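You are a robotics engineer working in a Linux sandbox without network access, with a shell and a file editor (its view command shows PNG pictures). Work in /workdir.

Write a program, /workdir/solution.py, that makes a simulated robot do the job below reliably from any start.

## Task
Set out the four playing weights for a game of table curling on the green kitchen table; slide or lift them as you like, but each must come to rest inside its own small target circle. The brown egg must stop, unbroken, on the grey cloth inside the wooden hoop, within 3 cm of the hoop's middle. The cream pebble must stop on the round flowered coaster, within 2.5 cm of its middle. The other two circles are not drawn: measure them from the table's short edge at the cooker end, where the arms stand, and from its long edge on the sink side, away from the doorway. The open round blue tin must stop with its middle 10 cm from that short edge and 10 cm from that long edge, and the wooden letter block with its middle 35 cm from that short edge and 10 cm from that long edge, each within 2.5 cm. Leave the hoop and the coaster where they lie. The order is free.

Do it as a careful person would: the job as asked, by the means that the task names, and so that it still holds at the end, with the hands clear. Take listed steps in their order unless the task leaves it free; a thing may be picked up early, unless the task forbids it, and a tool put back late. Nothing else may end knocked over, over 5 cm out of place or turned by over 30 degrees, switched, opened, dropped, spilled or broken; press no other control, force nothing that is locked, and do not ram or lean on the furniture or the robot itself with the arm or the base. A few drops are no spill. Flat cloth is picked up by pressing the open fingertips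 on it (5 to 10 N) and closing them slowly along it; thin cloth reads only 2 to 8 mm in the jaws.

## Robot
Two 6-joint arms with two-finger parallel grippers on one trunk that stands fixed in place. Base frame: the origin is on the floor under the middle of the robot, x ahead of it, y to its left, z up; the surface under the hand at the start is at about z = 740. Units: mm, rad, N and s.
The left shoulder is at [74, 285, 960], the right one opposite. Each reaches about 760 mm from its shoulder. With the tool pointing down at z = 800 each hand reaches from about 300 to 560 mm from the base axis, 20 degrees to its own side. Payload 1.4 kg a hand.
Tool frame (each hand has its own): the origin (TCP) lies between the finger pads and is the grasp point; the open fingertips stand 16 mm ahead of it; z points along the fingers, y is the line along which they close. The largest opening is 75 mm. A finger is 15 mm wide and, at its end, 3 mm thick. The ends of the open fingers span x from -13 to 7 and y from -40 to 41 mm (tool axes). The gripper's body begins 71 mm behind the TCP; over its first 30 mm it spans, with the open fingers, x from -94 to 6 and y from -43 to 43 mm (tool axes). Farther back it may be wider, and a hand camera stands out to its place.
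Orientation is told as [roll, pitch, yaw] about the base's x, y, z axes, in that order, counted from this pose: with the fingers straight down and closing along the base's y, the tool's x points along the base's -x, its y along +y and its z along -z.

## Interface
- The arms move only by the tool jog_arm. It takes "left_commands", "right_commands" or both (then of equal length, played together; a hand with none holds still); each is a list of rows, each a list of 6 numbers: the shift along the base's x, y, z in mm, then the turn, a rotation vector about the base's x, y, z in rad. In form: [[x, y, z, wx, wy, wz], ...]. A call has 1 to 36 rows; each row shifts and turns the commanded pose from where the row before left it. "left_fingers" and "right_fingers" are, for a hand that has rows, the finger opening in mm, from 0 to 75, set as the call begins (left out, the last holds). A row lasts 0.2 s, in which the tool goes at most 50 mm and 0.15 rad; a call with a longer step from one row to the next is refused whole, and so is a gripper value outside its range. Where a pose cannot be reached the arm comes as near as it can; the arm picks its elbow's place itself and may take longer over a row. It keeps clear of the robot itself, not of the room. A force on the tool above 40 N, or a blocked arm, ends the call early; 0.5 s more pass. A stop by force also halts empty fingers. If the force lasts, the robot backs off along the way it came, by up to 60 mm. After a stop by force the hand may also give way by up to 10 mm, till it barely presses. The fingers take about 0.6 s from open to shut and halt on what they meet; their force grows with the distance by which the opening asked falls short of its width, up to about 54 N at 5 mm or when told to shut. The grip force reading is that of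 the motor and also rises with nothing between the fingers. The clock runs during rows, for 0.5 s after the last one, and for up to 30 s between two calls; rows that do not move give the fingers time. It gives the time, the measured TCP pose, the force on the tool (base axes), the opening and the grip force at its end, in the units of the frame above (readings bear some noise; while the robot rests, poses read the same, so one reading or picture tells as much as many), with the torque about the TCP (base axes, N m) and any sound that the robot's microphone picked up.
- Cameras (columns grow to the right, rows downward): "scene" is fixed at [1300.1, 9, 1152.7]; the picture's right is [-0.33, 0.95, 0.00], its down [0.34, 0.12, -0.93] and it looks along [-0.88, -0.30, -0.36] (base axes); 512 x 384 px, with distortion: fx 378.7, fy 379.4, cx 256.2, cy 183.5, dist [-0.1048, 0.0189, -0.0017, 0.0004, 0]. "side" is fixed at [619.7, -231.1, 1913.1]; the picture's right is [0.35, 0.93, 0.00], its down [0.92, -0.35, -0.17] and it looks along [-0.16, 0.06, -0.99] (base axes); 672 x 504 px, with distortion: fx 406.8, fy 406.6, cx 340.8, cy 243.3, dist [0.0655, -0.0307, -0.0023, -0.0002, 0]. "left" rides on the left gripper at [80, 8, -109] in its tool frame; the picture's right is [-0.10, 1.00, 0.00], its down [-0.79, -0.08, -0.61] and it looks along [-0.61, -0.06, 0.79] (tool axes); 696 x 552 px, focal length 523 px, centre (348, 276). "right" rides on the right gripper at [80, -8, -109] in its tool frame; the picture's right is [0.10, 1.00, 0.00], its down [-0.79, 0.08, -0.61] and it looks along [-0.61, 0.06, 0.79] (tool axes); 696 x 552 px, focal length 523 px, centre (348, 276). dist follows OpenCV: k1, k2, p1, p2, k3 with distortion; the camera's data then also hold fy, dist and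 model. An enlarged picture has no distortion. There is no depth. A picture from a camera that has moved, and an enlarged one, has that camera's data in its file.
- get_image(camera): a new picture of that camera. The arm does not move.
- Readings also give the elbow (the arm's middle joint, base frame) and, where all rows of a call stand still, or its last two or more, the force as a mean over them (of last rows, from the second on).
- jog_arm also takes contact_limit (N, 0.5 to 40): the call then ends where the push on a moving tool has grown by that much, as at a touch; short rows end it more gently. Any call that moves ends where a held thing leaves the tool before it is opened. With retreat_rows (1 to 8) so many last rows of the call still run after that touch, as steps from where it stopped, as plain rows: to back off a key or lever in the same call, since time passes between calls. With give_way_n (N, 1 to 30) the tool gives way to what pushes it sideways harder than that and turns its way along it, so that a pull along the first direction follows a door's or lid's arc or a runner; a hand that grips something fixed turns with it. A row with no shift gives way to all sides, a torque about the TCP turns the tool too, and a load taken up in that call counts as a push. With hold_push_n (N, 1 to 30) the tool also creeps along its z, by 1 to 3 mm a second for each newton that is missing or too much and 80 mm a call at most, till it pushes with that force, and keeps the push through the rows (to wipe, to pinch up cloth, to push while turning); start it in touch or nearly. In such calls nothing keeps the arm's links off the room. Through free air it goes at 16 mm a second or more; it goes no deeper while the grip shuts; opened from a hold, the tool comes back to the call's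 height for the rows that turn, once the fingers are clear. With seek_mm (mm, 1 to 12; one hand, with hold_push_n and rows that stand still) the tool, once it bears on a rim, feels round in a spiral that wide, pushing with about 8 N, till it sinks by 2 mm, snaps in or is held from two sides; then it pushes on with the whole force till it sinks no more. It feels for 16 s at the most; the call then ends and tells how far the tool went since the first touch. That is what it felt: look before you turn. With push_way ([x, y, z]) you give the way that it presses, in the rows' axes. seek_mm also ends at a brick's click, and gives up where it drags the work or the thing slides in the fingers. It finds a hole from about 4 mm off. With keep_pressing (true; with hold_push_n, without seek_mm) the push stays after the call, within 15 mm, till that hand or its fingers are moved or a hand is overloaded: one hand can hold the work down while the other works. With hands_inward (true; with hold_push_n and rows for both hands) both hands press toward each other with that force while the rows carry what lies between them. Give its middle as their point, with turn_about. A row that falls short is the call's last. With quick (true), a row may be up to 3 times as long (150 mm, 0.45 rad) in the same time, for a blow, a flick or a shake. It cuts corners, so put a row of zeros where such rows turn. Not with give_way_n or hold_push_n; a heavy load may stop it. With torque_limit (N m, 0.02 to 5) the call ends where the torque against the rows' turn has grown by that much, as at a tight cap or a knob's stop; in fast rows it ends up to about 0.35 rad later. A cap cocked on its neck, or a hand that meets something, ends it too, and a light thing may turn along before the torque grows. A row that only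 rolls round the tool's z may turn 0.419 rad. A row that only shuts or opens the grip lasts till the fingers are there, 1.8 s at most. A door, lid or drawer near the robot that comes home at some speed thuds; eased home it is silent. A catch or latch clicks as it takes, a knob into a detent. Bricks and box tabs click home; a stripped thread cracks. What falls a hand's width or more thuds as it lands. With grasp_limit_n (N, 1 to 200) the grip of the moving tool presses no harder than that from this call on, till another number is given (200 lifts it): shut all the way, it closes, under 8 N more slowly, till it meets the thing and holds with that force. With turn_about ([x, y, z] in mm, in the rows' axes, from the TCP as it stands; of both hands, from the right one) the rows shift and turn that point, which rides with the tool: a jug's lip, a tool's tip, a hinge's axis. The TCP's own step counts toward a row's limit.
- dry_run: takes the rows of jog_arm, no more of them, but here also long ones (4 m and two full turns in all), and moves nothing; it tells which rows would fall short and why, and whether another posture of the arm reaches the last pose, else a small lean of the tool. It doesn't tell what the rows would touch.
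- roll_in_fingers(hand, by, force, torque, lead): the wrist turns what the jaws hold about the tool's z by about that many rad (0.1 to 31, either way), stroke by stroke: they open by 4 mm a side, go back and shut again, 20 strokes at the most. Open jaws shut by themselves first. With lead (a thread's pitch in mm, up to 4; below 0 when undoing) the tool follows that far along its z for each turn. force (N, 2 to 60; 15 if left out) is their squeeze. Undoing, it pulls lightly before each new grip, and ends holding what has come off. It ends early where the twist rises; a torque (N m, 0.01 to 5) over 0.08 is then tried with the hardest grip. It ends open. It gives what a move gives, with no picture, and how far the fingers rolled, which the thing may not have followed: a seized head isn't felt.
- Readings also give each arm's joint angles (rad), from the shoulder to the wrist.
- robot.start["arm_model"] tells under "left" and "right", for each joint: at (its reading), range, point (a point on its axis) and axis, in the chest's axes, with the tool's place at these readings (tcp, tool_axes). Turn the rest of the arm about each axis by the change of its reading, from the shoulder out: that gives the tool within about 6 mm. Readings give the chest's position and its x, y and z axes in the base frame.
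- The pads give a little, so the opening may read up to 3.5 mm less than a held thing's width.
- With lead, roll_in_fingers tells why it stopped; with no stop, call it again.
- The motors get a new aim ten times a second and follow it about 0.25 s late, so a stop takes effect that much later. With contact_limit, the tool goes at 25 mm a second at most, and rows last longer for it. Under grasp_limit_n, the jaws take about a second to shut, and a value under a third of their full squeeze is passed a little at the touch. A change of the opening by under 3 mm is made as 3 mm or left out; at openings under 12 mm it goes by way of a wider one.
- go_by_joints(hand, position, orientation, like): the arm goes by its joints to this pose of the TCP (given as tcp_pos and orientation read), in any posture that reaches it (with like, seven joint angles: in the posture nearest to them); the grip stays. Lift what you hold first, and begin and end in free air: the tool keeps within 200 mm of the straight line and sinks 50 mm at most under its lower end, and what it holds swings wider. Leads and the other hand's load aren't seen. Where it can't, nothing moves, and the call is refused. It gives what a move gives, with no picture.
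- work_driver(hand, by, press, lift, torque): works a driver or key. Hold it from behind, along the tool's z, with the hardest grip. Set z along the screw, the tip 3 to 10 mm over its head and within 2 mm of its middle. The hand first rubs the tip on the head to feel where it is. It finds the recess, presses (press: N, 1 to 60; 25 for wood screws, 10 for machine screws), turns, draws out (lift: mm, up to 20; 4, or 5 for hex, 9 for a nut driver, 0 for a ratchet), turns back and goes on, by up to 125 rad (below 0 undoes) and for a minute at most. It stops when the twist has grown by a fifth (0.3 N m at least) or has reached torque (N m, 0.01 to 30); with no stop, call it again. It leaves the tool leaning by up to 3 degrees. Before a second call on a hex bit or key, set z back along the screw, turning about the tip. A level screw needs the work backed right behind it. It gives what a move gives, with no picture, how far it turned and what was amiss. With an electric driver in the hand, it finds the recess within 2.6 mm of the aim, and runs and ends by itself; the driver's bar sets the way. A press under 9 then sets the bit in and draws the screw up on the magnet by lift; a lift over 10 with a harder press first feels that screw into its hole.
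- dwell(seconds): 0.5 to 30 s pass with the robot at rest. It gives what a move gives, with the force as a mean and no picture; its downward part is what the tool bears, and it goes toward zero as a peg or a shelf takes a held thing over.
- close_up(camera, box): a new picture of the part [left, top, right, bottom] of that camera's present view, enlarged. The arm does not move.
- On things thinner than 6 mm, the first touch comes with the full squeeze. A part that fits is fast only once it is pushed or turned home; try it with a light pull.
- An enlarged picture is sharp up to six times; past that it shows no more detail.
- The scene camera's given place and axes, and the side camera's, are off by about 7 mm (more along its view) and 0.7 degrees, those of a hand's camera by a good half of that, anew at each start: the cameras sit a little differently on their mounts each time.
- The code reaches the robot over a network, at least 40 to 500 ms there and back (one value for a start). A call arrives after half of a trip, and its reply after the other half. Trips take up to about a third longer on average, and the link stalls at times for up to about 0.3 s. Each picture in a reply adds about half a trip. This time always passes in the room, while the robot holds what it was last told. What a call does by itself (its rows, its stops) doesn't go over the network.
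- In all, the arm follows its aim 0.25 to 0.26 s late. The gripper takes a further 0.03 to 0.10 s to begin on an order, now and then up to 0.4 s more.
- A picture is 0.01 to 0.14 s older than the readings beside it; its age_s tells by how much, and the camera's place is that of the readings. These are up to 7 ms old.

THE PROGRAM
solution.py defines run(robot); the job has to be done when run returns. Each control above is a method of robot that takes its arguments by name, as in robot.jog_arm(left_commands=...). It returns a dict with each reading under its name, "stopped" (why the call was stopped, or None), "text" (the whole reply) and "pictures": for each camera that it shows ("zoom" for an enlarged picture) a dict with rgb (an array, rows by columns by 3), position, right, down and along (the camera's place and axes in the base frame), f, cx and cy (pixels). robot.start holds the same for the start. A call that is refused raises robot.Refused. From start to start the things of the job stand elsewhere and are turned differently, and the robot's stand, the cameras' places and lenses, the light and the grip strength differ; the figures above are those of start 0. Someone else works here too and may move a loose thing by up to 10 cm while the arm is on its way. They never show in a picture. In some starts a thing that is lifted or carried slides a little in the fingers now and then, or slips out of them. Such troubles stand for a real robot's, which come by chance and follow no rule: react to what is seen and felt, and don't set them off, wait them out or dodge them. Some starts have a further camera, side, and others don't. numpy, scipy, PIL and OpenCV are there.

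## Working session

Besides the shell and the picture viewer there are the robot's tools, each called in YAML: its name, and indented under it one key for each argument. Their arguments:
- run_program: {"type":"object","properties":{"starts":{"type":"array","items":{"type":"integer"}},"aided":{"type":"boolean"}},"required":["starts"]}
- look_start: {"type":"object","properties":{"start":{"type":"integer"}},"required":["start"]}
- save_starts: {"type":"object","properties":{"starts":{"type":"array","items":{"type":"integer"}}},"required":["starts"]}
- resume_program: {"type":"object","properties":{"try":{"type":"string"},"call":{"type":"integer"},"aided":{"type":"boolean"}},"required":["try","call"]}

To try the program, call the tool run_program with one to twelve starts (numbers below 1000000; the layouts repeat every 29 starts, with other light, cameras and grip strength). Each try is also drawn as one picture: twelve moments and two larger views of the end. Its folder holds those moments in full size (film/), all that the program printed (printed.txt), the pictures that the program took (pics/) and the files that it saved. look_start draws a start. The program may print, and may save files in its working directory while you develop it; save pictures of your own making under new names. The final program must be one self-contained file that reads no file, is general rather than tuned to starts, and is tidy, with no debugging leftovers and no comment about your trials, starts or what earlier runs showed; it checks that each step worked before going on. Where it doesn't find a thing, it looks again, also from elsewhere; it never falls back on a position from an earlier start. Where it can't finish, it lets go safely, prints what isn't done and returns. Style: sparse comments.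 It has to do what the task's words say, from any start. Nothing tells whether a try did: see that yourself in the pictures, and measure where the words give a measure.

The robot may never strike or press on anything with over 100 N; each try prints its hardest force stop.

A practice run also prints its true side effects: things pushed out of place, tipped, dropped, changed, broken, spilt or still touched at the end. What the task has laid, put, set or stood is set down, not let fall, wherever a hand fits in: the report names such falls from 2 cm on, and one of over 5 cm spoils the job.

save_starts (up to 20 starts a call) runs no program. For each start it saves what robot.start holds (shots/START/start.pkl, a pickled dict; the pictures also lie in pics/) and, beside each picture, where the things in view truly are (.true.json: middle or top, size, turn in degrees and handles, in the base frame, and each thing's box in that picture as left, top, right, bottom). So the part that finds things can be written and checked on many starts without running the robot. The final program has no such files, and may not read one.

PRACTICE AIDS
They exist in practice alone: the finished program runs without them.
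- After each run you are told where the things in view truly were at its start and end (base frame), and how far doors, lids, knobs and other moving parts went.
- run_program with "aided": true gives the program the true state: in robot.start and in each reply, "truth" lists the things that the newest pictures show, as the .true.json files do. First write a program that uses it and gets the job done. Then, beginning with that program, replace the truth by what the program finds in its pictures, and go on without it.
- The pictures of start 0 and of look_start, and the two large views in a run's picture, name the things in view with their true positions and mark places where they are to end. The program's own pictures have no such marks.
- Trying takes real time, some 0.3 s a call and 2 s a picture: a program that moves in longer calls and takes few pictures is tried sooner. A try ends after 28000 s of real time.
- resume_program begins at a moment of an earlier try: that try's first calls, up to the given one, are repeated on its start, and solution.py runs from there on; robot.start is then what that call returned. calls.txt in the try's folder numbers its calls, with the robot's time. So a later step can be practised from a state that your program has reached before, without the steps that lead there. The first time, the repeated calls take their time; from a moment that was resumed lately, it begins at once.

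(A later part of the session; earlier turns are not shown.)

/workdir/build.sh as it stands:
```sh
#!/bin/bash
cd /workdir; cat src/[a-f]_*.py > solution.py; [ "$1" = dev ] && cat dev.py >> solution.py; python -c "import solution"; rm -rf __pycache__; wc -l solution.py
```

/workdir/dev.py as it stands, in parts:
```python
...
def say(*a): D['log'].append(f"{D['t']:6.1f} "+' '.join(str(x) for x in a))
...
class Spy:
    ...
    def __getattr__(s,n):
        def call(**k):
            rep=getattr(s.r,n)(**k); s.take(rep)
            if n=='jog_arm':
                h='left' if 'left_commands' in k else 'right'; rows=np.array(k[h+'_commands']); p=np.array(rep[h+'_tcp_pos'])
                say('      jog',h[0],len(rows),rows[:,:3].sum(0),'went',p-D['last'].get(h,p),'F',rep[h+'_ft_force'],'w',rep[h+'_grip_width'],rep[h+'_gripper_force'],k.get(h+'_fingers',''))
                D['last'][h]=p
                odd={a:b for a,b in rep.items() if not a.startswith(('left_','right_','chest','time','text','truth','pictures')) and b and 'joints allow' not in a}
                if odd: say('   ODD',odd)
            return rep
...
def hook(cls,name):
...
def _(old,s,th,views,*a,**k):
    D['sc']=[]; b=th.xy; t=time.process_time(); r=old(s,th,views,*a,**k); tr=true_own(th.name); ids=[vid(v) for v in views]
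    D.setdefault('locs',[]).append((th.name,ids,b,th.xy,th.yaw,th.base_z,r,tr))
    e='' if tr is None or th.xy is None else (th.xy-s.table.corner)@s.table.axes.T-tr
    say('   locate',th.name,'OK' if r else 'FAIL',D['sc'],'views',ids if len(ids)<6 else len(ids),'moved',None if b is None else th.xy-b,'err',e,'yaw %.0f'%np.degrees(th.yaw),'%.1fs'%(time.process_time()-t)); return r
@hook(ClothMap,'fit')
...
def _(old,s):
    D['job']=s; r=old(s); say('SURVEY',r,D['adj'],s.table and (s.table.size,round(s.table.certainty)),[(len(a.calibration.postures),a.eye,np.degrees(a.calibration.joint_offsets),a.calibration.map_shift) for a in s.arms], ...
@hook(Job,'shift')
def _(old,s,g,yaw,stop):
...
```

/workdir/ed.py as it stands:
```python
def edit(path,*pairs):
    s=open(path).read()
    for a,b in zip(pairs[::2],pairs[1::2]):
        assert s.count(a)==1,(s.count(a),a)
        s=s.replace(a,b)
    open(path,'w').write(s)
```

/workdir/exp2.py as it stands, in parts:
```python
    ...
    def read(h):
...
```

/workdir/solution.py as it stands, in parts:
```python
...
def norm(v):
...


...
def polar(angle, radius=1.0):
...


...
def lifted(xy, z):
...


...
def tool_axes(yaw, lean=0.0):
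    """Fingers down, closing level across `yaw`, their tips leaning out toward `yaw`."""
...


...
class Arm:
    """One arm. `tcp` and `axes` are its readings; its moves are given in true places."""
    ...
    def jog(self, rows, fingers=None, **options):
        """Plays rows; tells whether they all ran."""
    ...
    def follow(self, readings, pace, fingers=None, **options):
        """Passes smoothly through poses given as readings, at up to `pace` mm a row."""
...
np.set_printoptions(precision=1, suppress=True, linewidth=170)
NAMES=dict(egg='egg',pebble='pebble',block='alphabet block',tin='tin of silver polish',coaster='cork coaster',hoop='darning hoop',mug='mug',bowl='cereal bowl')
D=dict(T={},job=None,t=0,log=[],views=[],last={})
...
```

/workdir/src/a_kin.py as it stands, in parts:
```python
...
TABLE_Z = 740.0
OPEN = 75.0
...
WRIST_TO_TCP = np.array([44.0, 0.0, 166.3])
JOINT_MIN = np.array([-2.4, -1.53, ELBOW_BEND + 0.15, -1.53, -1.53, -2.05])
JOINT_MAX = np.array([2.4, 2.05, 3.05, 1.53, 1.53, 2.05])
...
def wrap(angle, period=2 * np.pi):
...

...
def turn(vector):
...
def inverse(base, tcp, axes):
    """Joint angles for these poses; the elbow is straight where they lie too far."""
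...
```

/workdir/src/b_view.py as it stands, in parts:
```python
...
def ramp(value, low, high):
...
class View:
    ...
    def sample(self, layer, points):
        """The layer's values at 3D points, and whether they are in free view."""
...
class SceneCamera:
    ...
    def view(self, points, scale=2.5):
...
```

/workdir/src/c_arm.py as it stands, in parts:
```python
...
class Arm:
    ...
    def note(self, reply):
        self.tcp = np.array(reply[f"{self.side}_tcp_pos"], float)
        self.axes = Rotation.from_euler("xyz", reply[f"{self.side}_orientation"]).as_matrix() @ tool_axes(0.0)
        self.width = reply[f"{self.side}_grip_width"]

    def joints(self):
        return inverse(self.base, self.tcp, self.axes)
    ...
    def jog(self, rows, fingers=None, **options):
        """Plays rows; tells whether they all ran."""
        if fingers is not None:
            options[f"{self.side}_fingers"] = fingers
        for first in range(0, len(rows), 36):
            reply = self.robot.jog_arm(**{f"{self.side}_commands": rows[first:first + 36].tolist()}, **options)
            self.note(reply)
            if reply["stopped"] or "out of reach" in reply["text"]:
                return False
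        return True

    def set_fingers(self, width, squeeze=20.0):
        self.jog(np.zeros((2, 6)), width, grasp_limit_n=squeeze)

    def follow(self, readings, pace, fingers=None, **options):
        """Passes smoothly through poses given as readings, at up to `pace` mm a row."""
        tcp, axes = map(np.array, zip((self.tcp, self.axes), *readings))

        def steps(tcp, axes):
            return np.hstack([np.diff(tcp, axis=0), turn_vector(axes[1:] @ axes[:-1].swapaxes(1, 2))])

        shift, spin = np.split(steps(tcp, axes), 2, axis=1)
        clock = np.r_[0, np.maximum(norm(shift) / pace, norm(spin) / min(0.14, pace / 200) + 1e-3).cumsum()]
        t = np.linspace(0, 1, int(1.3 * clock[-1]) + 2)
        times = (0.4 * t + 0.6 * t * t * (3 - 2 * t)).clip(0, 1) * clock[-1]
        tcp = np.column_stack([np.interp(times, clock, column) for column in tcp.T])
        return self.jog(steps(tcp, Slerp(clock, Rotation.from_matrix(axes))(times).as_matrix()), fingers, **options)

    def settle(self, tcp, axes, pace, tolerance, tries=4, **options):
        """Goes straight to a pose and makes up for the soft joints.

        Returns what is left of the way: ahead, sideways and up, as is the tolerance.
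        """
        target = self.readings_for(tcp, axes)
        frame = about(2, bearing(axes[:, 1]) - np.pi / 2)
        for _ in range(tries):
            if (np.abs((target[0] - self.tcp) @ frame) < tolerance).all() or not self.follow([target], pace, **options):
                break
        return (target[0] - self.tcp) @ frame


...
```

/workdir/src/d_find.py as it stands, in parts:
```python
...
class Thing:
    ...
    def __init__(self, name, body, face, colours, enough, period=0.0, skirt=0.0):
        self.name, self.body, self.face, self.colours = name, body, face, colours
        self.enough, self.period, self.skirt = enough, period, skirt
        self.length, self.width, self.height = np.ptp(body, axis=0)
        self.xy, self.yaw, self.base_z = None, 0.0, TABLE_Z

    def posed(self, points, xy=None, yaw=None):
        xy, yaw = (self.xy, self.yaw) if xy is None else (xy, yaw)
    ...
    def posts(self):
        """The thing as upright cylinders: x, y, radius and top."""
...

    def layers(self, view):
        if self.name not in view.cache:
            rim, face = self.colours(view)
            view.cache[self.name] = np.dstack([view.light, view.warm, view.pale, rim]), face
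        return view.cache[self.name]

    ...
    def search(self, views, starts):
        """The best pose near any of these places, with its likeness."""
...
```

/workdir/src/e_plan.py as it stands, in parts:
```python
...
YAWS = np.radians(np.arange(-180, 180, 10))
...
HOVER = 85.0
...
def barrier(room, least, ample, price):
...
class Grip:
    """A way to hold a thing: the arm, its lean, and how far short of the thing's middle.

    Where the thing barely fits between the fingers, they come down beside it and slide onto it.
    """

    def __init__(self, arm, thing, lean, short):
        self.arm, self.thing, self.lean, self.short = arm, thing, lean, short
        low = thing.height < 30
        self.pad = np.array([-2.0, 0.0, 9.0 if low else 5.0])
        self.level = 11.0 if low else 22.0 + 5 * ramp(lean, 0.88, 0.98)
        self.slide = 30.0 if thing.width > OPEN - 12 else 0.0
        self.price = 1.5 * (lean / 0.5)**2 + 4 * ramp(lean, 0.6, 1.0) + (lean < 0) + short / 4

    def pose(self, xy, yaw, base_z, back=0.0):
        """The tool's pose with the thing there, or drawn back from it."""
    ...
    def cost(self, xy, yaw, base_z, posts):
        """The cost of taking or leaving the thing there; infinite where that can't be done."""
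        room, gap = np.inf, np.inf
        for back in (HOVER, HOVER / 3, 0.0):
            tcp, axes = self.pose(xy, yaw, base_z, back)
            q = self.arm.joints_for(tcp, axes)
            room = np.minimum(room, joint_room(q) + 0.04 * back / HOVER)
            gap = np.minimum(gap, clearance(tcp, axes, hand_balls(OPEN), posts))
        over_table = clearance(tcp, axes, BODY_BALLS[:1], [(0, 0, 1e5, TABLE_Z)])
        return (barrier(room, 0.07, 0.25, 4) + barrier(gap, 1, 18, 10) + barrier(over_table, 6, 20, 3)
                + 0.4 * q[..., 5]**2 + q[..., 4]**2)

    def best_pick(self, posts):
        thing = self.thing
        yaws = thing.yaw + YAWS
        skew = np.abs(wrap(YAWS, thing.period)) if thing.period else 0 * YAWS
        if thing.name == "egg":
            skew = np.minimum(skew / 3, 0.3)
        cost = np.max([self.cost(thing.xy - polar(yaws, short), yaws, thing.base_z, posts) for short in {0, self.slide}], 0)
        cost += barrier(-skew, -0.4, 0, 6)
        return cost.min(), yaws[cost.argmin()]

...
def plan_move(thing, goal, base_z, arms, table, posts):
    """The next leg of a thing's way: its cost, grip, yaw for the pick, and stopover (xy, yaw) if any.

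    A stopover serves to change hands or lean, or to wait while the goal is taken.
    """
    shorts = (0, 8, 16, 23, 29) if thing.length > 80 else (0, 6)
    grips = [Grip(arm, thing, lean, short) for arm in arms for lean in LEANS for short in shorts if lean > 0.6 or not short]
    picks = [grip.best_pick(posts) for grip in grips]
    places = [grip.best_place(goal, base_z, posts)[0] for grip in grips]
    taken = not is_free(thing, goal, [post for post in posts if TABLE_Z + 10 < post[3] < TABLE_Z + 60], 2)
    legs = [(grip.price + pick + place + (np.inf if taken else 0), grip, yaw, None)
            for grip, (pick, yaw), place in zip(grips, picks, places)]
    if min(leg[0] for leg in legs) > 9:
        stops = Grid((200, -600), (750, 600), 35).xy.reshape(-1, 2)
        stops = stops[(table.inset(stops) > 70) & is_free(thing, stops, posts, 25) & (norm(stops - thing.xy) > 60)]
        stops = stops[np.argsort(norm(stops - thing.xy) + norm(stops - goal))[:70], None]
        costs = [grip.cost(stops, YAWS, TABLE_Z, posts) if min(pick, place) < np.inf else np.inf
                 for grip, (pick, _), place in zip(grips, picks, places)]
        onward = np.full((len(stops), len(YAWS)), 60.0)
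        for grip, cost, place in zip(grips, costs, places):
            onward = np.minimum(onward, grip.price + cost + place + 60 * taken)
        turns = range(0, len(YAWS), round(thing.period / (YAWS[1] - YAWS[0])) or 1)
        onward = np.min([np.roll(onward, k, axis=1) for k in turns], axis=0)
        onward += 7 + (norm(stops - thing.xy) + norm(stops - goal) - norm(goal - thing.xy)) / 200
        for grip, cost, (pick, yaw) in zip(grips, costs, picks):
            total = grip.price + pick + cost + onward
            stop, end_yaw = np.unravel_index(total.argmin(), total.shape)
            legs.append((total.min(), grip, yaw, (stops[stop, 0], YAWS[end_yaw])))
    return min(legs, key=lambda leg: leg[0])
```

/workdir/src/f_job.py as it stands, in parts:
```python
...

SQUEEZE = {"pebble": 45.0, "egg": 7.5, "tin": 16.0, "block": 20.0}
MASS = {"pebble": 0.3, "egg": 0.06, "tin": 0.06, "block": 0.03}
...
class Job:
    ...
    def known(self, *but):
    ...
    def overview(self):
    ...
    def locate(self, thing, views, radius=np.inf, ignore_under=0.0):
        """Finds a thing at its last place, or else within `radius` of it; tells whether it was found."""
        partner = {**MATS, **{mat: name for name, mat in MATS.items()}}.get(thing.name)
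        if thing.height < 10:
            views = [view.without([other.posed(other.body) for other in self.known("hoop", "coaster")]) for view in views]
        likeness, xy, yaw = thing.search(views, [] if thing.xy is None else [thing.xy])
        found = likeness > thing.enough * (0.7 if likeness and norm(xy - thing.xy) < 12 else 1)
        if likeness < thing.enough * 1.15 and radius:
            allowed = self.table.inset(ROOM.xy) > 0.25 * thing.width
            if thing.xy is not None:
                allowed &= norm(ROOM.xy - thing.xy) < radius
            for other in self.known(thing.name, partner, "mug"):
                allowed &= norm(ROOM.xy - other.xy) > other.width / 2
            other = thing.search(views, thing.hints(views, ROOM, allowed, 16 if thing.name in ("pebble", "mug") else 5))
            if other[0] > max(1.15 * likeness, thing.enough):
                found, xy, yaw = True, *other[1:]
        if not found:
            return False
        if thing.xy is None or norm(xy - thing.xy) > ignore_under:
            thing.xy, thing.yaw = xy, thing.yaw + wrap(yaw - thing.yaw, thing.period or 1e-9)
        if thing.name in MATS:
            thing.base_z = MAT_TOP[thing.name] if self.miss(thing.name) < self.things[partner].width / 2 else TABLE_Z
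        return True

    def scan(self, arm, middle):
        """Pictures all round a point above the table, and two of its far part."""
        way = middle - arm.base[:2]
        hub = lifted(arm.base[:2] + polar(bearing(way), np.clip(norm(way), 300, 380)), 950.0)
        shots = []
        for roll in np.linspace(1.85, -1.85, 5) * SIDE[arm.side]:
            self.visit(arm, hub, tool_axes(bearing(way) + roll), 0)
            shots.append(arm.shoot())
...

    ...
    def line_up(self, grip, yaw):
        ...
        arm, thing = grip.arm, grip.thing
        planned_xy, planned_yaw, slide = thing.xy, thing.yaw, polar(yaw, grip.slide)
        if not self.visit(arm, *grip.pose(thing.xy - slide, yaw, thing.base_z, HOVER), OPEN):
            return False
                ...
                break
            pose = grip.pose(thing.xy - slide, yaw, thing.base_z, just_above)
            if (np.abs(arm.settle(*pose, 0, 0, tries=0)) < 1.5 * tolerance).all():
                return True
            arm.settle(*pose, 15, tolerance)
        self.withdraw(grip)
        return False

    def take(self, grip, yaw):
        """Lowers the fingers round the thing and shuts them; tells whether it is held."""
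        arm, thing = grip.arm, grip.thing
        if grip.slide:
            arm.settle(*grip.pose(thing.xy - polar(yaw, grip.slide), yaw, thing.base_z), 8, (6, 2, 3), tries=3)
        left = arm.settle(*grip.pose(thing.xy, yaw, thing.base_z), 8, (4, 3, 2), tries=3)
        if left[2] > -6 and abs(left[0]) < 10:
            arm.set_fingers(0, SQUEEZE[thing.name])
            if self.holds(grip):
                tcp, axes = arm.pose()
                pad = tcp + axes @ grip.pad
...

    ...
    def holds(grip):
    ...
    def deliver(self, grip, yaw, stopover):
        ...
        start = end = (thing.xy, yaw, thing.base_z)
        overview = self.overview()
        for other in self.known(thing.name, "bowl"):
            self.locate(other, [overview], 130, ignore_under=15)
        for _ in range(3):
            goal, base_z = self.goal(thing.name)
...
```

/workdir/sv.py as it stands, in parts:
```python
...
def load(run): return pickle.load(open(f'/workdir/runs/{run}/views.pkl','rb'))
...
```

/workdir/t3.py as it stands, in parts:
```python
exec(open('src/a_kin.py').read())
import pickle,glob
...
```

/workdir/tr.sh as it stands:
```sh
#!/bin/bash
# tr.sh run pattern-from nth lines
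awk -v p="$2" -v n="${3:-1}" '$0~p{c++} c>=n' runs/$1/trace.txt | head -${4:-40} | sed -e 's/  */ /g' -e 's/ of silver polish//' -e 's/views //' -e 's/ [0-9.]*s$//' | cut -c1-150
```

```bash
cd /workdir && ls -la runs/016_start13 | tail -n +4 | head -5; cat runs/016_start13/printed.txt 2>/dev/null | tail -3; grep SURVEY runs/016_start5/trace.txt | cut -c 100-400; ./tr.sh 016_start5 "SHIFT pebble" 1 40 | grep -v "locate \(mug\|coaster\|hoop\|egg\|tin\|block\)" | sed -e 's/hand out of reach, approached as far as the arm can//' | sed '/DONE/q'; grep -E "SHIFT|TAKE|DONE|SEEK|ODD" runs/016_start5/trace.txt | sed -e 's/hand out of reach, approached as far as the arm can//' | cut -c1-150 | awk '!/stretched/' | tail -22
```

```text
drwxr-xr-x  2 agent agent  4096 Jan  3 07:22 .link
drwxr-xr-x  2 agent agent  4096 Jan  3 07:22 pics
-rw-r--r--  1 agent agent     0 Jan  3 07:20 printed.txt
-rw-r--r--  1 agent agent 71666 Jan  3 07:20 solution.py
, 38) [(7, array([  82.6,    3.6, -112.1]), array([-0.4,  0. , -0.1, -3.4, -0.1,  0.5]), array([-11.2,   2.6,  -0.1])), (7, array([  81.2,  -10.1, -104.7]), array([-1.3,  0.1,  0.4,  2.8, -2.8,  0.1]), array([ 9.7, -2.4, -0. ]))] cpu 143
 48.6 SHIFT pebble left lean 53 short 29 yaw -16 [735.6 64.2] -> (array([ 585., -180.]), np.float64(-0.5235987755982988))
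 51.1 jog r 9 [-264.7 -117. 47.5] went [-261. -119.4 42.6] F [3.8, -2.2, 2.2] w 0.0 39.0 
 55.7 jog l 19 [ 408.1 -377.3 -158. ] went [ 406.8 -374.9 -151.7] F [3.1, -0.2, -0.5] w 75.1 0.1 75.0
 55.7 fit True [(77, 103, 0.9), (175, 178, 0.9)] [ 0.9 0.5 -1. ] [0.2 0.3 0. ]
 55.7 locate pebble OK [0.53] [15] moved [ 2.3 -0.1] err [0.7 0.7] yaw -6
 58.4 jog l 4 [ 23.3 -9. -31. ] went [ 23.2 -9.2 -29.9] F [-7.1, 2.0, 1.1] w 75.1 0.0 
 58.4 fit True [(69, 78, 0.7), (137, 143, 0.5)] [-0.2 0.4 -0.3] [0. 0.2 0. ]
 58.4 locate pebble OK [0.53] [16] moved [ 3.1 -1. ] err [3.9 1.6] yaw -11
 61.7 jog l 9 [ 35.9 -10.1 -40.6] went [ 35.2 -16.3 -39.5] F [-8.0, 2.4, 1.8] w 75.1 0.0 
 62.9 jog l 2 [ 0.5 6.5 -1.1] went [-0.2 8.3 -9.2] F [5.4, -2.6, 0.6] w 75.1 0.0 
 64.2 jog l 2 [ 0.7 -1.8 8.1] went [ 1.5 -1.3 10.8] F [2.5, -1.8, -1.7] w 75.1 0.1 
 64.2 TRUTH pebble [737. 68. 761.] -> [779. 56. 761.] tilt 0
 65.7 jog l 2 [0. 0. 0.] went [ 3.3 -1.6 5.5] F [3.7, -0.7, -0.9] w 0.0 26.7 0
 65.7 ODD {'stopped': 'stopped in row 2 (left hand): the held thing left the tool; the commanded pose is now the measured one', 'stopped in row 2 (lef
 65.7 TAKE False width 0.0 left [-3.9 1. -8.4]
 67.3 jog l 2 [0. 0. 0.] went [-0.4 -0.7 -1.1] F [3.9, -2.0, -1.7] w 75.1 0.1 75.0
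 69.2 jog l 5 [-46.3 13.2 57.4] went [-45.1 15. 53.9] F [9.0, -2.5, -2.5] w 75.1 0.0 
 69.2 fit True [(73, 86, 0.7), (145, 149, 0.5)] [-0.4 -0.1 -0.4] [ 0.1 0. -0. ]
 69.2 locate pebble OK [0.25, 0.5] [17] moved [ 42.7 -12.8] err [4.7 1.9] yaw -18
 69.2 DONE pebble miss 223.4
 249.6    ODD {'stops so far': '1, the hardest at 43 N'}
 251.8    ODD {'stops so far': '1, the hardest at 43 N'}
 251.8 DONE tin miss 13.7
 251.8 SHIFT block right lean 28 short 0 yaw -20 [ 608.4 -111.8] -> [542.2  14.3]
 258.4    ODD {'stops so far': '1, the hardest at 43 N'}
 261.3    ODD {'stops so far': '1, the hardest at 43 N'}
 264.4    ODD {'stops so far': '1, the hardest at 43 N'}
 265.3    ODD {'stops so far': '1, the hardest at 43 N'}
 268.7    ODD {'stops so far': '1, the hardest at 43 N'}
 268.7   TAKE True width 35.5 left [0.3 0.5 0.3]
 272.2    ODD {'stops so far': '1, the hardest at 43 N'}
 273.3    ODD {'stops so far': '1, the hardest at 43 N'}
 275.5    ODD {'stops so far': '1, the hardest at 43 N'}
 277.7    ODD {'stops so far': '1, the hardest at 43 N'}
 279.5    ODD {'stops so far': '1, the hardest at 43 N'}
 281.9    ODD {'stops so far': '1, the hardest at 43 N'}
 283.2    ODD {'stops so far': '1, the hardest at 43 N'}
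 284.5    ODD {'stops so far': '1, the hardest at 43 N'}
 286.1    ODD {'stops so far': '1, the hardest at 43 N'}
 288.0    ODD {'stops so far': '1, the hardest at 43 N'}
 288.0 DONE block miss 4.7
 295.4    ODD {'stops so far': '1, the hardest at 43 N'}
```

```bash
cd /workdir && grep -n -B14 -m1 "hardest" runs/016_start5/trace.txt | sed -e 's/  */ /g' -e 's/ of silver polish//' | cut -c1-260 | grep -v "locate"; cat src/[a-c]_*.py > solution.py; cat >> solution.py <<'E'

import pickle
def run(robot):
    rng=np.random.default_rng(1); arm=Arm(robot,'right'); L=[(None,{k:v for k,v in robot.start.items() if k!='pictures'})]
    real=robot.jog_arm
    class R:
        def jog_arm(s,**k):
            r=real(**k); L.append((k,{a:b for a,b in r.items() if a!='pictures'})); return r
    arm.robot=R()
    for rad,lean in ((350,0),(560,0.45),(685,0.95)):
        p=lifted(arm.base[:2]+polar(-0.1,rad),870); ax=tool_axes(-0.1,lean)
        arm.follow([(p,ax)],30); off=np.zeros(3)
        for i in range(45):
            if i%5==4: arm.jog(np.zeros((2,6))); continue
            new=rng.normal(size=3)*[4,6,8]*(1 if i%2 else 0.4)+0.5*off
            n=int(norm(new-off)/6)+1
            arm.jog(np.tile(np.r_[(new-off)/n,0,0,0],(n,1))); off=new
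    pickle.dump(L,open('L.pkl','wb'))
E
```

```text
167- 212.7 jog r 1 [-6.2 -3.8 -7. ] went [ 0.3 -0.1 -0.4] F [-2.2, 4.7, 16.2] w 74.7 0.1 
168- 213.8 jog r 1 [-6.2 -4.1 -6.8] went [ 0. -0.1 -1. ] F [-8.1, 0.2, 17.5] w 74.7 0.1 
169- 214.8 jog r 1 [-6.2 -4. -5.8] went [ 0.3 -0.3 -0.4] F [-3.0, 5.3, 18.0] w 74.7 0.1 
170- 215.8 jog r 1 [-6.5 -3.7 -5.4] went [ 0.2 -0.2 -0.5] F [-2.6, 4.9, 18.9] w 74.7 0.0 
171- 215.8 fit True [(57, 85, 2.7), (191, 200, 2.6)] [1.5 0.3 3.4] [-0.1 -0.5 0. ]
173- 217.4 jog r 1 [-8.4 -2.7 -5.7] went [-1.8 -0.5 -1.7] F [-0.5, 5.7, 19.9] w 74.7 0.0 
174- 218.4 jog r 1 [-6.6 -2.5 -4.1] went [-2.8 -1.4 -2.5] F [-1.9, 5.0, 19.8] w 74.7 0.2 
175- 218.4 fit True [(47, 76, 3.0), (184, 194, 3.0)] [ 2.1 -0.4 3.5] [-0.1 -0.6 -0.1]
177- 221.1 jog r 5 [ 3.6 0.1 -24.8] went [ 0.4 -1. -6.8] F [-11.1, 2.5, 27.5] w 74.7 0.0 
178- 222.6 jog r 4 [ 3. 0.6 -18.4] went [ 0.1 -1.3 -5.2] F [-12.9, 1.3, 32.8] w 74.7 0.1 
179- 223.9 jog r 3 [ 2.9 1.9 -13.2] went [ 2. -3.3 13.2] F [-3.5, -0.4, 2.6] w 75.1 0.0 
180: 223.9 ODD {'stopped': 'stopped in row 3 (right hand): the force on the tool passed its limit at 43 N (the readings are from after the stop); the commanded pose is now the measured one', 'stops so far': '1, the hardest at 43 N', 'stopped in row 3 (right ha
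```

run_program:
  starts: [5]
  aided: true

```text
start 5: the program ran to its end; ended at 133 s after 138 calls; force stops 0; side effects: mug is still touched; picture: runs/017_start5/film.png
truly, at the start (base frame, mm): egg middle [343.0, 26.0, 761.0], turned 27.0 degrees; darning hoop middle [315.0, -155.0, 744.0], turned -85.0 degrees; pebble middle [737.0, 68.0, 761.0], turned 0.0 degrees; cork coaster middle [675.0, -141.0, 742.0], turned 26.0 degrees; tin of silver polish middle [444.0, 61.0, 748.0], turned -81.0 degrees; kitchen table top [625.0, -200.0, 740.0], turned 0.0 degrees; alphabet block middle [564.0, -54.0, 758.0], turned 36.0 degrees
truly, at the end (base frame, mm): egg middle [343.0, 26.0, 761.0], turned 27.0 degrees; darning hoop middle [315.0, -155.0, 744.0], turned -85.0 degrees; pebble middle [737.0, 68.0, 761.0], turned 0.0 degrees; cork coaster middle [675.0, -141.0, 742.0], turned 26.0 degrees; tin of silver polish middle [444.0, 61.0, 748.0], turned -81.0 degrees; kitchen table top [625.0, -200.0, 740.0], turned 0.0 degrees; alphabet block middle [564.0, -54.0, 758.0], turned 36.0 degrees; mug middle [800.0, -340.0, 787.0], turned 0.0 degrees; teaspoon middle [960.0, -300.0, 747.0], turned 0.0 degrees; apple middle [910.0, -80.0, 781.0], turned 0.0 degrees; cereal bowl middle [910.0, -80.0, 774.0], turned 0.0 degrees
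```

```bash
cd /workdir && cat > t16.py <<'E'
from sv import *
np.set_printoptions(precision=0,suppress=True,linewidth=170,formatter={'float':lambda x:'%4.0f'%x})
L=pickle.load(open('runs/017_start5/L.pkl','rb')); base=np.array([60,-300,960.])
def rd(r): return np.array(r['right_tcp_pos']),Rotation.from_euler('xyz',r['right_orientation']).as_matrix()@tool_axes(0.)
p,R=rd(L[0][1]); Q=[];C=[];P=[];PC=[]
for k,r in L[1:]:
    for row in np.array(k['right_commands']): p=p+row[:3]; R=turn(row[3:])@R
    C.append(inverse(base,p,R)); Q.append(inverse(base,*rd(r))); P.append(rd(r)[0]); PC.append(p)
C,Q,P,PC=map(np.array,(C,Q,P,PC))
if __name__=='__main__':
  print([i for i,(k,r) in enumerate(L[1:]) if 'out of reach' in r['text']])
  for i in list(range(47,66))+list(range(100,110)):
    print(i,'dC',1e3*(C[i]-C[i-1])[:4],'dQ',1e3*(Q[i]-Q[i-1])[:4],'e',1e3*(C[i]-Q[i])[:5],'ep',PC[i]-P[i])
E
python t16.py
```

```text
[]
47 dC [   0   20  -30    9] dQ [  -0   17  -24    7] e [  -1    8    3   -4   -2] ep [  -0    0   -5]
48 dC [  -2   -4  -24   28] dQ [   0    1  -34   35] e [  -3    3   12  -11   -3] ep [  -1   -1   -5]
49 dC [   1   -9   37  -28] dQ [   2   -1   23  -16] e [  -4   -5   26  -23   -3] ep [  -0   -2   -4]
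50 dC [ -11   16  -51   35] dQ [ -11    8  -43   26] e [  -4    4   18  -15   -4] ep [  -1   -2   -7]
51 dC [   0    0    0    0] dQ [   0   -0    1   -0] e [  -4    4   18  -15   -4] ep [  -1   -2   -7]
52 dC [ -10   40   12  -53] dQ [ -13   39    5  -42] e [  -2    5   25  -25   -4] ep [  -0   -0   -9]
53 dC [  22  -31   38   -8] dQ [  15   -6   43  -18] e [   6  -20   20  -15    2] ep [   1    3    6]
54 dC [   5  -51  100  -49] dQ [   6  -51  107  -50] e [   5  -20   13  -13    6] ep [   2    2    8]
55 dC [  -5    3  -37   34] dQ [   0   -1  -27   24] e [   1  -17    3   -3    4] ep [   2   -0    8]
56 dC [   0    0    0    0] dQ [  -0    0    0   -0] e [   1  -17    3   -3    4] ep [   2   -0    8]
57 dC [   0    2  -11    9] dQ [   0    2  -18   14] e [   1  -16   10   -8    4] ep [   1    0    6]
58 dC [  -5  -13   49  -36] dQ [  -1   -9   45  -31] e [  -3  -20   13  -12    2] ep [   1   -2    7]
59 dC [  -3   15  -32   17] dQ [  -3    1   -8    7] e [  -3   -7  -10   -2    1] ep [   3   -2    7]
60 dC [   4   47 -103   56] dQ [   3   30 -111   56] e [  -2   10   -2   -2    3] ep [  -0   -1   -5]
61 dC [   0    0    0    0] dQ [   0   -2    2   -2] e [  -2   12   -5   -0    2] ep [  -0   -1   -5]
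62 dC [  -3   -1    1    0] dQ [  -1   -0   -5    3] e [  -4   11    1   -3    1] ep [  -1   -2   -6]
63 dC [   4  -14   32  -19] dQ [   2    0   18   -9] e [  -1   -2   15  -13    3] ep [  -0   -1   -3]
64 dC [  -5   16   -9   -7] dQ [  -1    2    3   -6] e [  -5   13    3  -14    0] ep [   1   -3   -7]
65 dC [   1  -29   12   17] dQ [  -1   -4    3    7] e [  -3  -12   12   -3    2] ep [  -1   -2    3]
100 dC [   8   25  -12  -13] dQ [   4   15  -21  -11] e [   3   15    4  -10    6] ep [  -0    2  -10]
101 dC [  -2    6  -24   18] dQ [  -1    7  -15    8] e [   2   14   -6    1    5] ep [  -0    1   -7]
102 dC [   0    0    0    0] dQ [  -0   -3    6   -5] e [   2   17  -12    6    5] ep [  -0    1   -7]
103 dC [   1   -9   -5   14] dQ [   0    4  -11   20] e [   3    4   -5   -0    7] ep [   1    1   -0]
104 dC [  19  -56  121  -64] dQ [  15  -42  117  -70] e [   7  -11   -2    6    7] ep [   1    4    7]
105 dC [  -6    3  -16   13] dQ [  -1    0   -0    1] e [   2   -8  -18   18    2] ep [   1    1   10]
106 dC [  -9   31  -68   37] dQ [  -3    2  -71   42] e [  -4   21  -15   13   -3] ep [  -1   -2  -10]
107 dC [   0    0    0    0] dQ [   0    1   -2    4] e [  -4   20  -13    8   -3] ep [  -1   -2  -10]
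108 dC [  -9   14  -55   41] dQ [  -8   20  -54   40] e [  -4   15  -13   10   -5] ep [  -0   -2   -6]
109 dC [  -0   -7   20  -13] dQ [  -0    1   -2    1] e [  -4    7    9   -5   -5] ep [  -1   -2   -8]
```

```bash
cd /workdir && sed -n '148,164p' runs/016_start5/trace.txt | sed -e 's/  */ /g' -e 's/ of silver polish//' | cut -c1-140; grep -E "block" runs/016_start5/trace.txt | head -8 | cut -c1-140;  grep -E "(TRUTH alphabet|locate block)" runs/016_start22/trace.txt | sed -n '8,18p' | cut -c1-140
```

```text
 185.8 DONE tin miss 303.3
 185.8 SHIFT tin right lean 28 short 0 yaw 0 [587.3 -53.1] -> [292.2 16.9]
 196.1 jog l 19 [-290.2 427.1 153.4] went [-288.8 428.5 159.5] F [2.8, 0.2, 1.3] w 75.1 0.0 
 200.6 jog r 18 [ 274. 441.3 -135.9] went [ 272. 436.8 -129.6] F [-7.4, -6.6, 0.0] w 75.1 0.0 75.0
 200.6 fit True [(155, 176, 1.1), (313, 325, 1.1)] [ 0.6 -0.6 -0.6] [-0.2 0.3 0.1]
 200.6 locate tin OK [0.47] views [33] moved [1.2 2.4] err [3.5 0. ] yaw 0 0.0s
 200.6 TRUTH alphabet block [562. -97. 758.] -> [568. -96. 758.] tilt 0
 203.5 jog r 6 [ 24.8 8.5 -63.5] went [ 27. 13.2 -54.5] F [-6.9, -3.7, 2.8] w 75.1 0.1 
 204.5 jog r 1 [-1.9 -5.3 -9.1] went [-0.1 -1.1 -1.1] F [-7.8, -3.7, 4.6] w 74.7 0.0 
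 205.4 jog r 1 [-1.8 -4.2 -8. ] went [ 1.2 0.4 -0.2] F [1.3, 2.7, 6.2] w 75.1 0.0 
 206.4 jog r 1 [-3. -4.6 -7.8] went [ 0.1 -0.3 -1. ] F [0.4, 4.7, 9.5] w 74.7 0.1 
 206.4 fit True [(88, 107, 1.6), (195, 204, 1.6)] [-0.6 1.7 1.7] [-0.2 -0.1 0.3]
 206.4 locate tin OK [0.48] views [34] moved [-0.2 0.1] err [2.4 0.9] yaw 0 0.0s
 208.2 jog r 1 [-2.9 -4.9 -7.8] went [ 0.3 -0.3 -0.5] F [-3.0, 2.2, 10.4] w 74.7 0.0 
 209.1 jog r 1 [-3.2 -5. -7.4] went [ 0.4 -0.2 -0.4] F [-3.2, 2.8, 13.3] w 74.7 0.0 
 210.1 jog r 1 [-3.6 -4.8 -7. ] went [ 0.2 -0.3 -0.4] F [-5.1, 2.3, 12.8] w 74.7 0.0 
 211.0 jog r 1 [-3.8 -4.5 -6.6] went [ 0.4 -0.7 -0.5] F [-3.8, 4.5, 14.7] w 74.7 0.1 
  48.6    locate block OK [0.0, 0.36] views 15 moved None err [ 2.2 -0.6] yaw 39 2.9s
  92.0    locate block OK [0.4] views [20] moved [0. 0.] err [ 2.2 -0.6] yaw 39 0.1s
 174.5    TRUTH alphabet block [564. -56. 758.] -> [563. -76. 758.] tilt 0
 176.5    TRUTH alphabet block [563. -76. 758.] -> [562. -97. 758.] tilt 0
 200.6    TRUTH alphabet block [562. -97. 758.] -> [568. -96. 758.] tilt 0
 223.9    TRUTH alphabet block [ 579. -101.  758.] -> [ 604. -108.  758.] tilt 0
 228.4    TRUTH alphabet block [ 604. -108.  758.] -> [ 613. -111.  758.] tilt 0
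 230.1    locate block OK [0.06, 0.47] views [38] moved [ 43.3 -57. ] err [-2.9 -1.1] yaw 70 0.4s
 285.2    TRUTH alphabet block [ 569. -171.  758.] -> [ 565. -172.  759.] tilt 2
 288.0    TRUTH alphabet block [ 565. -172.  759.] -> [ 568. -172.  773.] tilt 1
 289.1    TRUTH alphabet block [ 568. -172.  773.] -> [507. -62. 776.] tilt 1
 291.6    TRUTH alphabet block [507. -62. 776.] -> [519.  22. 786.] tilt 1
 293.6    TRUTH alphabet block [519.  22. 786.] -> [586.  68. 772.] tilt 1
 297.3    TRUTH alphabet block [588.  66. 771.] -> [590.  66. 758.] tilt 1
 306.4    locate block OK [0.65] views [45] moved [1.9 3.2] err [ 1.4 -1.7] yaw 70 0.1s
 322.9    TRUTH alphabet block [593.  67. 758.] -> [590.  85. 758.] tilt 0
 384.7    locate block FAIL [0.18, 0.15] views [56] moved [0. 0.] err [ 4.4 16.3] yaw 70 0.3s
 410.6    locate block OK [0.47] views [58] moved [-4.5 17.7] err [-0.1 -1.4] yaw 105 0.1s
 416.7    locate block OK [0.45] views [59, 60] moved [ 1.  -2.5] err [0.9 1.1] yaw 104 0.4s
```

```bash
cd /workdir && python - <<'E'
from ed import edit
edit('src/a_kin.py','ELBOW_BEND + 0.15','ELBOW_BEND + 0.1')
edit('src/d_find.py',
'''        self.xy, self.yaw, self.base_z = None, 0.0, TABLE_Z
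''','''        self.xy, self.yaw, self.base_z = None, 0.0, TABLE_Z
        self.failed_yaws = []
''',
'''    def layers(self, view):
''','''    def in_sight(self, views):
        return any(view.sample(view.free, self.posed(self.face)[None])[1].mean() > 0.6 for view in views)

    def layers(self, view):
''')
edit('src/e_plan.py',
'''middle.

    Where the thing barely fits between the fingers, they come down beside it and slide onto it.
    """
''','''middle."""
''',
'''        self.slide = 30.0 if thing.width > OPEN - 12 else 0.0
''','',
'short / 4','(short / 6)**2',
'barrier(over_table, 6, 20, 3)','barrier(over_table, 4, 20, 3)',
'''        cost = np.max([self.cost(thing.xy - polar(yaws, short), yaws, thing.base_z, posts) for short in {0, self.slide}], 0)
        cost += barrier(-skew, -0.4, 0, 6)
''','''        cost = self.cost(thing.xy, yaws, thing.base_z, posts) + barrier(-skew, -0.4, 0, 6)
        cost += sum(10 * ramp(np.abs(wrap(YAWS - yaw, np.pi / 2)), 0.7, 0) for yaw in thing.failed_yaws[-3:])
''',
'(0, 8, 16, 23, 29) if','(0, 7, 12, 16, 20, 24) if')
edit('src/c_arm.py',
'''        self.width = reply[f"{self.side}_grip_width"]
''','''        self.width = reply[f"{self.side}_grip_width"]
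        self.blocked = bool(reply.get("stopped")) or reply[f"{self.side}_ft_force"][2] > 8
''',
'''        for _ in range(tries):
            if (np.abs((target[0] - self.tcp) @ frame) < tolerance).all() or not self.follow([target], pace, **options):
                break
''','''        for attempt in range(tries):
            if (np.abs((target[0] - self.tcp) @ frame) < tolerance).all() or (attempt and self.blocked):
                break
            self.follow([target], pace)
''','tries=4, **options)','tries=4)',
'def follow(self, readings, pace, fingers=None, **options)','def follow(self, readings, pace, fingers=None)',
'.as_matrix()), fingers, **options)','.as_matrix()), fingers)')
edit('src/f_job.py',
'''            if other[0] > max(1.15 * likeness, thing.enough):
''','''            hidden = thing.xy is not None and not thing.in_sight(views)
            if other[0] > max(1.15 * likeness, thing.enough + 0.07 * hidden):
''',
'''    def scan(self, arm, middle):
''','''    def check_others(self, thing, views):
        """Looks whether any of the other things has been moved."""
        others = self.known(thing.name, "bowl")
        places = [other.xy for other in others]
        for other in others:
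            self.locate(other, views, 130, ignore_under=15)
        return any(other.xy is not xy for other, xy in zip(others, places))

    def scan(self, arm, middle):
''',
'''        overview = self.overview()
        for other in self.known(thing.name, "bowl"):
            self.locate(other, [overview], 130, ignore_under=15)
''','''        self.check_others(thing, [self.overview()])
''',
'planned_xy, planned_yaw, slide = thing.xy, thing.yaw, polar(yaw, grip.slide)','planned_xy, planned_yaw = thing.xy, thing.yaw',
'grip.pose(thing.xy - slide, yaw, thing.base_z, HOVER)','grip.pose(thing.xy, yaw, thing.base_z, HOVER)',
'''            pose = grip.pose(thing.xy - slide, yaw, thing.base_z, just_above)
''','''            if self.check_others(thing, [view]) and grip.cost(planned_xy, yaw, thing.base_z, self.posts(thing.name)) > 12:
                break
            pose = grip.pose(thing.xy, yaw, thing.base_z, just_above)
''',
'''            arm.settle(*pose, 15, tolerance)
''','''            arm.settle(*pose, 15, tolerance)
            if arm.blocked:
                thing.failed_yaws.append(yaw - thing.yaw)
                break
''',
'''        if grip.slide:
            arm.settle(*grip.pose(thing.xy - polar(yaw, grip.slide), yaw, thing.base_z), 8, (6, 2, 3), tries=3)
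''','',
'''        if left[2] > -6 and abs(left[0]) < 10:
            arm.set_fingers(0, SQUEEZE[thing.name])
            if self.holds(grip):
''','''        snug = 0.88 * thing.width
        if left[2] > -6 and abs(left[0]) < 10 and arm.set_fingers(snug, GENTLE) > snug + 1:
            arm.set_fingers(0, SQUEEZE[thing.name])
            if self.holds(grip):
''',
'''                return True
        return False

    @staticmethod''','''                return True
        thing.failed_yaws.append(yaw - thing.yaw)
        return False

    @staticmethod''',
'SQUEEZE = {"pebble": 45.0, "egg": 7.5,','GENTLE = 7.5\nSQUEEZE = {"pebble": 45.0, "egg": GENTLE,')
edit('src/c_arm.py','''grasp_limit_n=squeeze)
''','''grasp_limit_n=squeeze)
        return self.width
''')
edit('dev.py',"'joints allow' not in a","'joints allow' not in a and 'so far' not in a and 'stopped in' not in a","'cpu %.0f'%time.process_time())\n@hook(Job,'shift')","'cpu %.0f'%time.process_time())\n@hook(Job,'shift')")
s=open('dev.py').read().rstrip(); s=s[:-1]+",'mem',__import__('resource').getrusage(0).ru_maxrss//1000)\n"; open('dev.py','w').write(s)
E
./build.sh dev
```

```text
1435 solution.pyTraceback (most recent call last):
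  File "<stdin>", line 104, in <module>
  File "/workdir/ed.py", line 4, in edit
    assert s.count(a)==1,(s.count(a),a)
           ^^^^^^^^^^^^^
AssertionError: (0, "'cpu %.0f'%time.process_time())\n@hook(Job,'shift')")
```

run_program:
  starts: [5,13,2,8]
  aided: true

```text
start 5: the program ran to its end; ended at 298 s after 176 calls; force stops 0; side effects: none; picture: runs/018_start5/film.png
truly, at the start (base frame, mm): egg middle [343.0, 26.0, 761.0], turned 27.0 degrees; darning hoop middle [315.0, -155.0, 744.0], turned -85.0 degrees; pebble middle [737.0, 68.0, 761.0], turned 0.0 degrees; cork coaster middle [675.0, -141.0, 742.0], turned 26.0 degrees; tin of silver polish middle [444.0, 61.0, 748.0], turned -81.0 degrees; kitchen table top [625.0, -200.0, 740.0], turned 0.0 degrees; alphabet block middle [564.0, -54.0, 758.0], turned 36.0 degrees
truly, at the end (base frame, mm): egg middle [320.0, -154.0, 762.0], turned 32.0 degrees; darning hoop middle [315.0, -155.0, 744.0], turned -85.0 degrees; pebble middle [671.0, -148.0, 765.0], turned 20.0 degrees; cork coaster middle [676.0, -141.0, 742.0], turned 26.0 degrees; tin of silver polish middle [293.0, 12.0, 748.0], turned -138.0 degrees; kitchen table top [625.0, -200.0, 740.0], turned 0.0 degrees; alphabet block middle [541.0, 14.0, 758.0], turned 31.0 degrees
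TRUE [9, 5, 4, 2] tries [2, 1, 3, 1] seeks 0 fails 64 odd 1 miss [10.0, 2.0, 3.0, 1.0] cpu 140

start 13: the program ran to its end; ended at 310 s after 167 calls; force stops 0; side effects: none; picture: runs/018_start13/film.png
truly, at the start (base frame, mm): egg middle [351.0, 108.0, 761.0], turned -46.0 degrees; darning hoop middle [321.0, -143.0, 744.0], turned 4.0 degrees; pebble middle [610.0, 13.0, 761.0], turned 0.0 degrees; cork coaster middle [726.0, -43.0, 742.0], turned -166.0 degrees; tin of silver polish middle [463.0, 139.0, 748.0], turned -92.0 degrees; kitchen table top [625.0, -150.0, 740.0], turned 0.0 degrees; alphabet block middle [387.0, 26.0, 758.0], turned 70.0 degrees
truly, at the end (base frame, mm): egg middle [323.0, -144.0, 762.0], turned -64.0 degrees; darning hoop middle [321.0, -143.0, 744.0], turned 4.0 degrees; pebble middle [723.0, -46.0, 765.0], turned 20.0 degrees; cork coaster middle [726.0, -43.0, 742.0], turned -166.0 degrees; tin of silver polish middle [296.0, 59.0, 748.0], turned -140.0 degrees; kitchen table top [625.0, -150.0, 740.0], turned 0.0 degrees; alphabet block middle [537.0, 63.0, 758.0], turned 60.0 degrees
TRUE [4, 2, 7, 6] tries [1, 1, 3, 2] seeks 0 fails 73 odd 1 miss [3.0, 6.0, 8.0, 2.0] cpu 140

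start 2: the program ran to its end; ended at 307 s after 174 calls; force stops 0; side effects: none; picture: runs/018_start2/film.png
truly, at the start (base frame, mm): egg middle [252.0, -15.0, 761.0], turned 172.0 degrees; darning hoop middle [302.0, -147.0, 744.0], turned -128.0 degrees; pebble middle [634.0, 128.0, 761.0], turned 0.0 degrees; cork coaster middle [674.0, -154.0, 742.0], turned 77.0 degrees; tin of silver polish middle [420.0, -2.0, 748.0], turned -81.0 degrees; kitchen table top [625.0, -150.0, 740.0], turned 0.0 degrees; alphabet block middle [542.0, -214.0, 758.0], turned 113.0 degrees
truly, at the end (base frame, mm): egg middle [301.0, -156.0, 760.0], turned -153.0 degrees; darning hoop middle [302.0, -147.0, 744.0], turned -128.0 degrees; pebble middle [674.0, -151.0, 765.0], turned -3.0 degrees; cork coaster middle [674.0, -154.0, 742.0], turned 77.0 degrees; tin of silver polish middle [293.0, 67.0, 748.0], turned -29.0 degrees; kitchen table top [625.0, -150.0, 740.0], turned 0.0 degrees; alphabet block middle [542.0, 64.0, 758.0], turned 130.0 degrees
TRUE [3, 9, 2, 2] tries [2, 1, 2, 1] seeks 0 fails 71 odd 0 miss [4.0, 7.0, 4.0, 2.0] cpu 139

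start 8: the program ran to its end; ended at 251 s after 144 calls; force stops 0; side effects: none; picture: runs/018_start8/film.png
truly, at the start (base frame, mm): egg middle [238.0, 214.0, 761.0], turned -150.0 degrees; darning hoop middle [299.0, -137.0, 744.0], turned -77.0 degrees; pebble middle [533.0, 224.0, 761.0], turned 0.0 degrees; cork coaster middle [711.0, 113.0, 742.0], turned -155.0 degrees; tin of silver polish middle [339.0, 70.0, 748.0], turned -85.0 degrees; kitchen table top [625.0, -50.0, 740.0], turned 0.0 degrees; alphabet block middle [418.0, -39.0, 758.0], turned -117.0 degrees
truly, at the end (base frame, mm): egg middle [307.0, -129.0, 760.0], turned 34.0 degrees; darning hoop middle [299.0, -137.0, 744.0], turned -77.0 degrees; pebble middle [715.0, 114.0, 765.0], turned -12.0 degrees; cork coaster middle [712.0, 113.0, 742.0], turned -155.0 degrees; tin of silver polish middle [295.0, 164.0, 748.0], turned -120.0 degrees; kitchen table top [625.0, -50.0, 740.0], turned 0.0 degrees; alphabet block middle [541.0, 165.0, 758.0], turned -100.0 degrees
TRUE [3, 11, 3, 2] tries [2, 1, 2, 1] seeks 0 fails 52 odd 0 miss [1.0, 7.0, 4.0, 1.0] cpu 128
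```

```bash
cd /workdir && python - <<'E'
from ed import edit
edit('dev.py',"'joints allow' not in a","'joints allow' not in a and 'so far' not in a and 'stopped in' not in a",
"""    say('   locate',""","""    if k.get('ignore_under') and th.xy is b and (r or not th.in_sight(views)): return r
    say('   locate',""")
s=open('dev.py').read().rstrip(); s=s[:-1]+",'mem',__import__('resource').getrusage(0).ru_maxrss//1000)\n"; open('dev.py','w').write(s)
E
cat > sm.py <<'E'
import sys,re,glob,numpy as np
for pat in sys.argv[1:]:
  for f in sorted(glob.glob(f'/workdir/runs/{pat}*/trace.txt')):
    out=[f.split('/')[-2].split('_')[1]]
    for l in open(f):
        w=l.split()
        if len(w)<2: continue
        if w[1]=='SHIFT': out.append(f"| {w[2][:3]} {w[3][0].upper()}{w[5]}{'s'+w[7] if w[7]!='0' else ''}y{w[9]}{'*' if 'array' in l else ''}")
        elif w[1]=='TAKE': out.append(('w' if w[2]=='True' else 'NO')+w[4].split('.')[0])
        elif w[1]=='SEEK' and len(w)>3: out.append(f'seek-{w[2]}'+'!'*(w[3]=='False'))
        elif w[1]=='ODD': out.append('SLIP' if 'left the tool' in l else 'FORCE' if 'force on' in l else 'reach' if 'stretched' in l else 'ODD:'+l[l.find('{'):][:140])
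        elif w[1]=='INSPECT': out.append('| I')
        elif w[1]=='ROUTE' and (float(w[3])>12 or float(w[5])>25): out.append(f'route{w[3]}h{w[5]}')
        elif w[1]=='fit' and w[2]=='False': out.append('nofit')
        elif w[1]=='locate':
            m=re.search(r'err \[(.*?)\]',l); e=np.linalg.norm(np.array(m[1].split(),float)) if m else 0
            m=re.search(r'moved \[(.*?)\]',l); d=np.linalg.norm(np.array(m[1].split(),float)) if m else 0
            if w[3]=='FAIL' and w[2]!='mug': out.append('f-'+w[2][:3])
            elif w[3]=='OK' and e>(45 if w[2]=='mug' else 14): out.append(f'BAD-{w[2][:3]}{e:.0f}@{w[0]}')
            elif d>20: out.append(f'mv-{w[2][:3]}{d:.0f}')
    print(' '.join(out))
E
python sm.py 018; ./build.sh dev
```

```text
start13 | peb R56s7y-1 f-hoo f-tin f-egg f-blo f-hoo f-tin f-egg f-blo w59 BAD-mug61@102.0 f-tin f-egg f-coa | egg L10y-43 f-coa f-peb f-coa f-peb w42 BAD-mug61@145.6 | tin L0y-20 f-hoo f-coa f-egg f-peb f-hoo f-coa f-egg f-blo f-peb NO75 | tin L0y-60 f-hoo f-coa f-egg f-peb f-hoo f-coa f-egg f-peb NO75 | tin L0y-10 f-hoo f-coa f-egg f-peb f-hoo f-coa f-egg f-blo f-peb w65 BAD-mug61@221.5 | blo L10y-20 f-tin f-egg f-peb f-hoo f-coa f-tin f-egg f-peb w35 BAD-mug61@257.2 f-tin SLIP mv-blo21 | blo L10y-16 f-hoo f-tin f-egg f-peb f-hoo f-coa f-tin f-egg f-peb w35 BAD-mug61@286.7 | I
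start2 | peb L35y-1* f-hoo f-coa f-tin f-egg f-blo f-hoo f-coa f-tin f-egg f-blo w59 | peb R35y4 f-hoo f-tin f-egg f-blo f-hoo f-coa f-tin f-egg f-blo w59 BAD-tin25@145.4 | egg R0y-10 f-coa mv-tin27 f-blo f-peb f-coa f-blo f-peb w42 | tin L10y-40 f-egg f-hoo f-coa f-egg f-blo f-peb f-hoo f-coa f-egg f-blo f-peb f-hoo f-coa f-egg f-blo f-peb NO75 | tin R0y0 f-hoo f-coa f-egg f-blo f-peb f-hoo f-coa f-egg f-blo f-peb w65 | blo R28y25 f-hoo f-tin f-egg f-hoo f-tin f-egg w35 f-tin | I
start5 | peb L56s16y-17* f-hoo f-coa f-tin f-egg f-blo f-hoo f-coa f-tin f-egg f-blo reach w61 f-hoo f-blo BAD-peb16@120.1 | peb R35y-21 f-hoo f-tin f-egg f-hoo f-tin f-egg w58 | egg R0y25 f-hoo f-coa f-peb f-hoo f-coa f-blo f-peb w42 | tin L10y-30 f-hoo f-egg f-peb mv-tin80 | tin L0y-40 f-coa f-peb f-hoo f-coa f-egg f-blo f-peb NO74 | tin L0y0 f-hoo f-coa f-egg f-blo f-peb f-hoo f-coa f-egg f-blo f-peb w65 | blo R20y38 f-hoo f-tin f-egg f-hoo f-tin f-egg f-peb w35 f-egg | I
start8 | peb L46s7y2 mv-peb55 | peb L46s7y-9 f-hoo f-tin f-egg f-blo f-hoo f-tin f-egg f-blo w59 f-tin | egg L0y23 f-hoo f-coa f-blo f-peb f-hoo f-coa f-blo f-peb w41 | tin L0y-40 f-coa f-egg f-peb f-hoo f-coa f-egg f-peb NO74 | tin L0y0 f-hoo f-coa f-egg f-peb f-hoo f-coa f-egg f-peb w65 f-egg | blo L10y-26 f-hoo f-coa f-tin f-egg f-peb f-hoo f-coa f-tin f-egg f-peb w35 | I
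1436 solution.py
```

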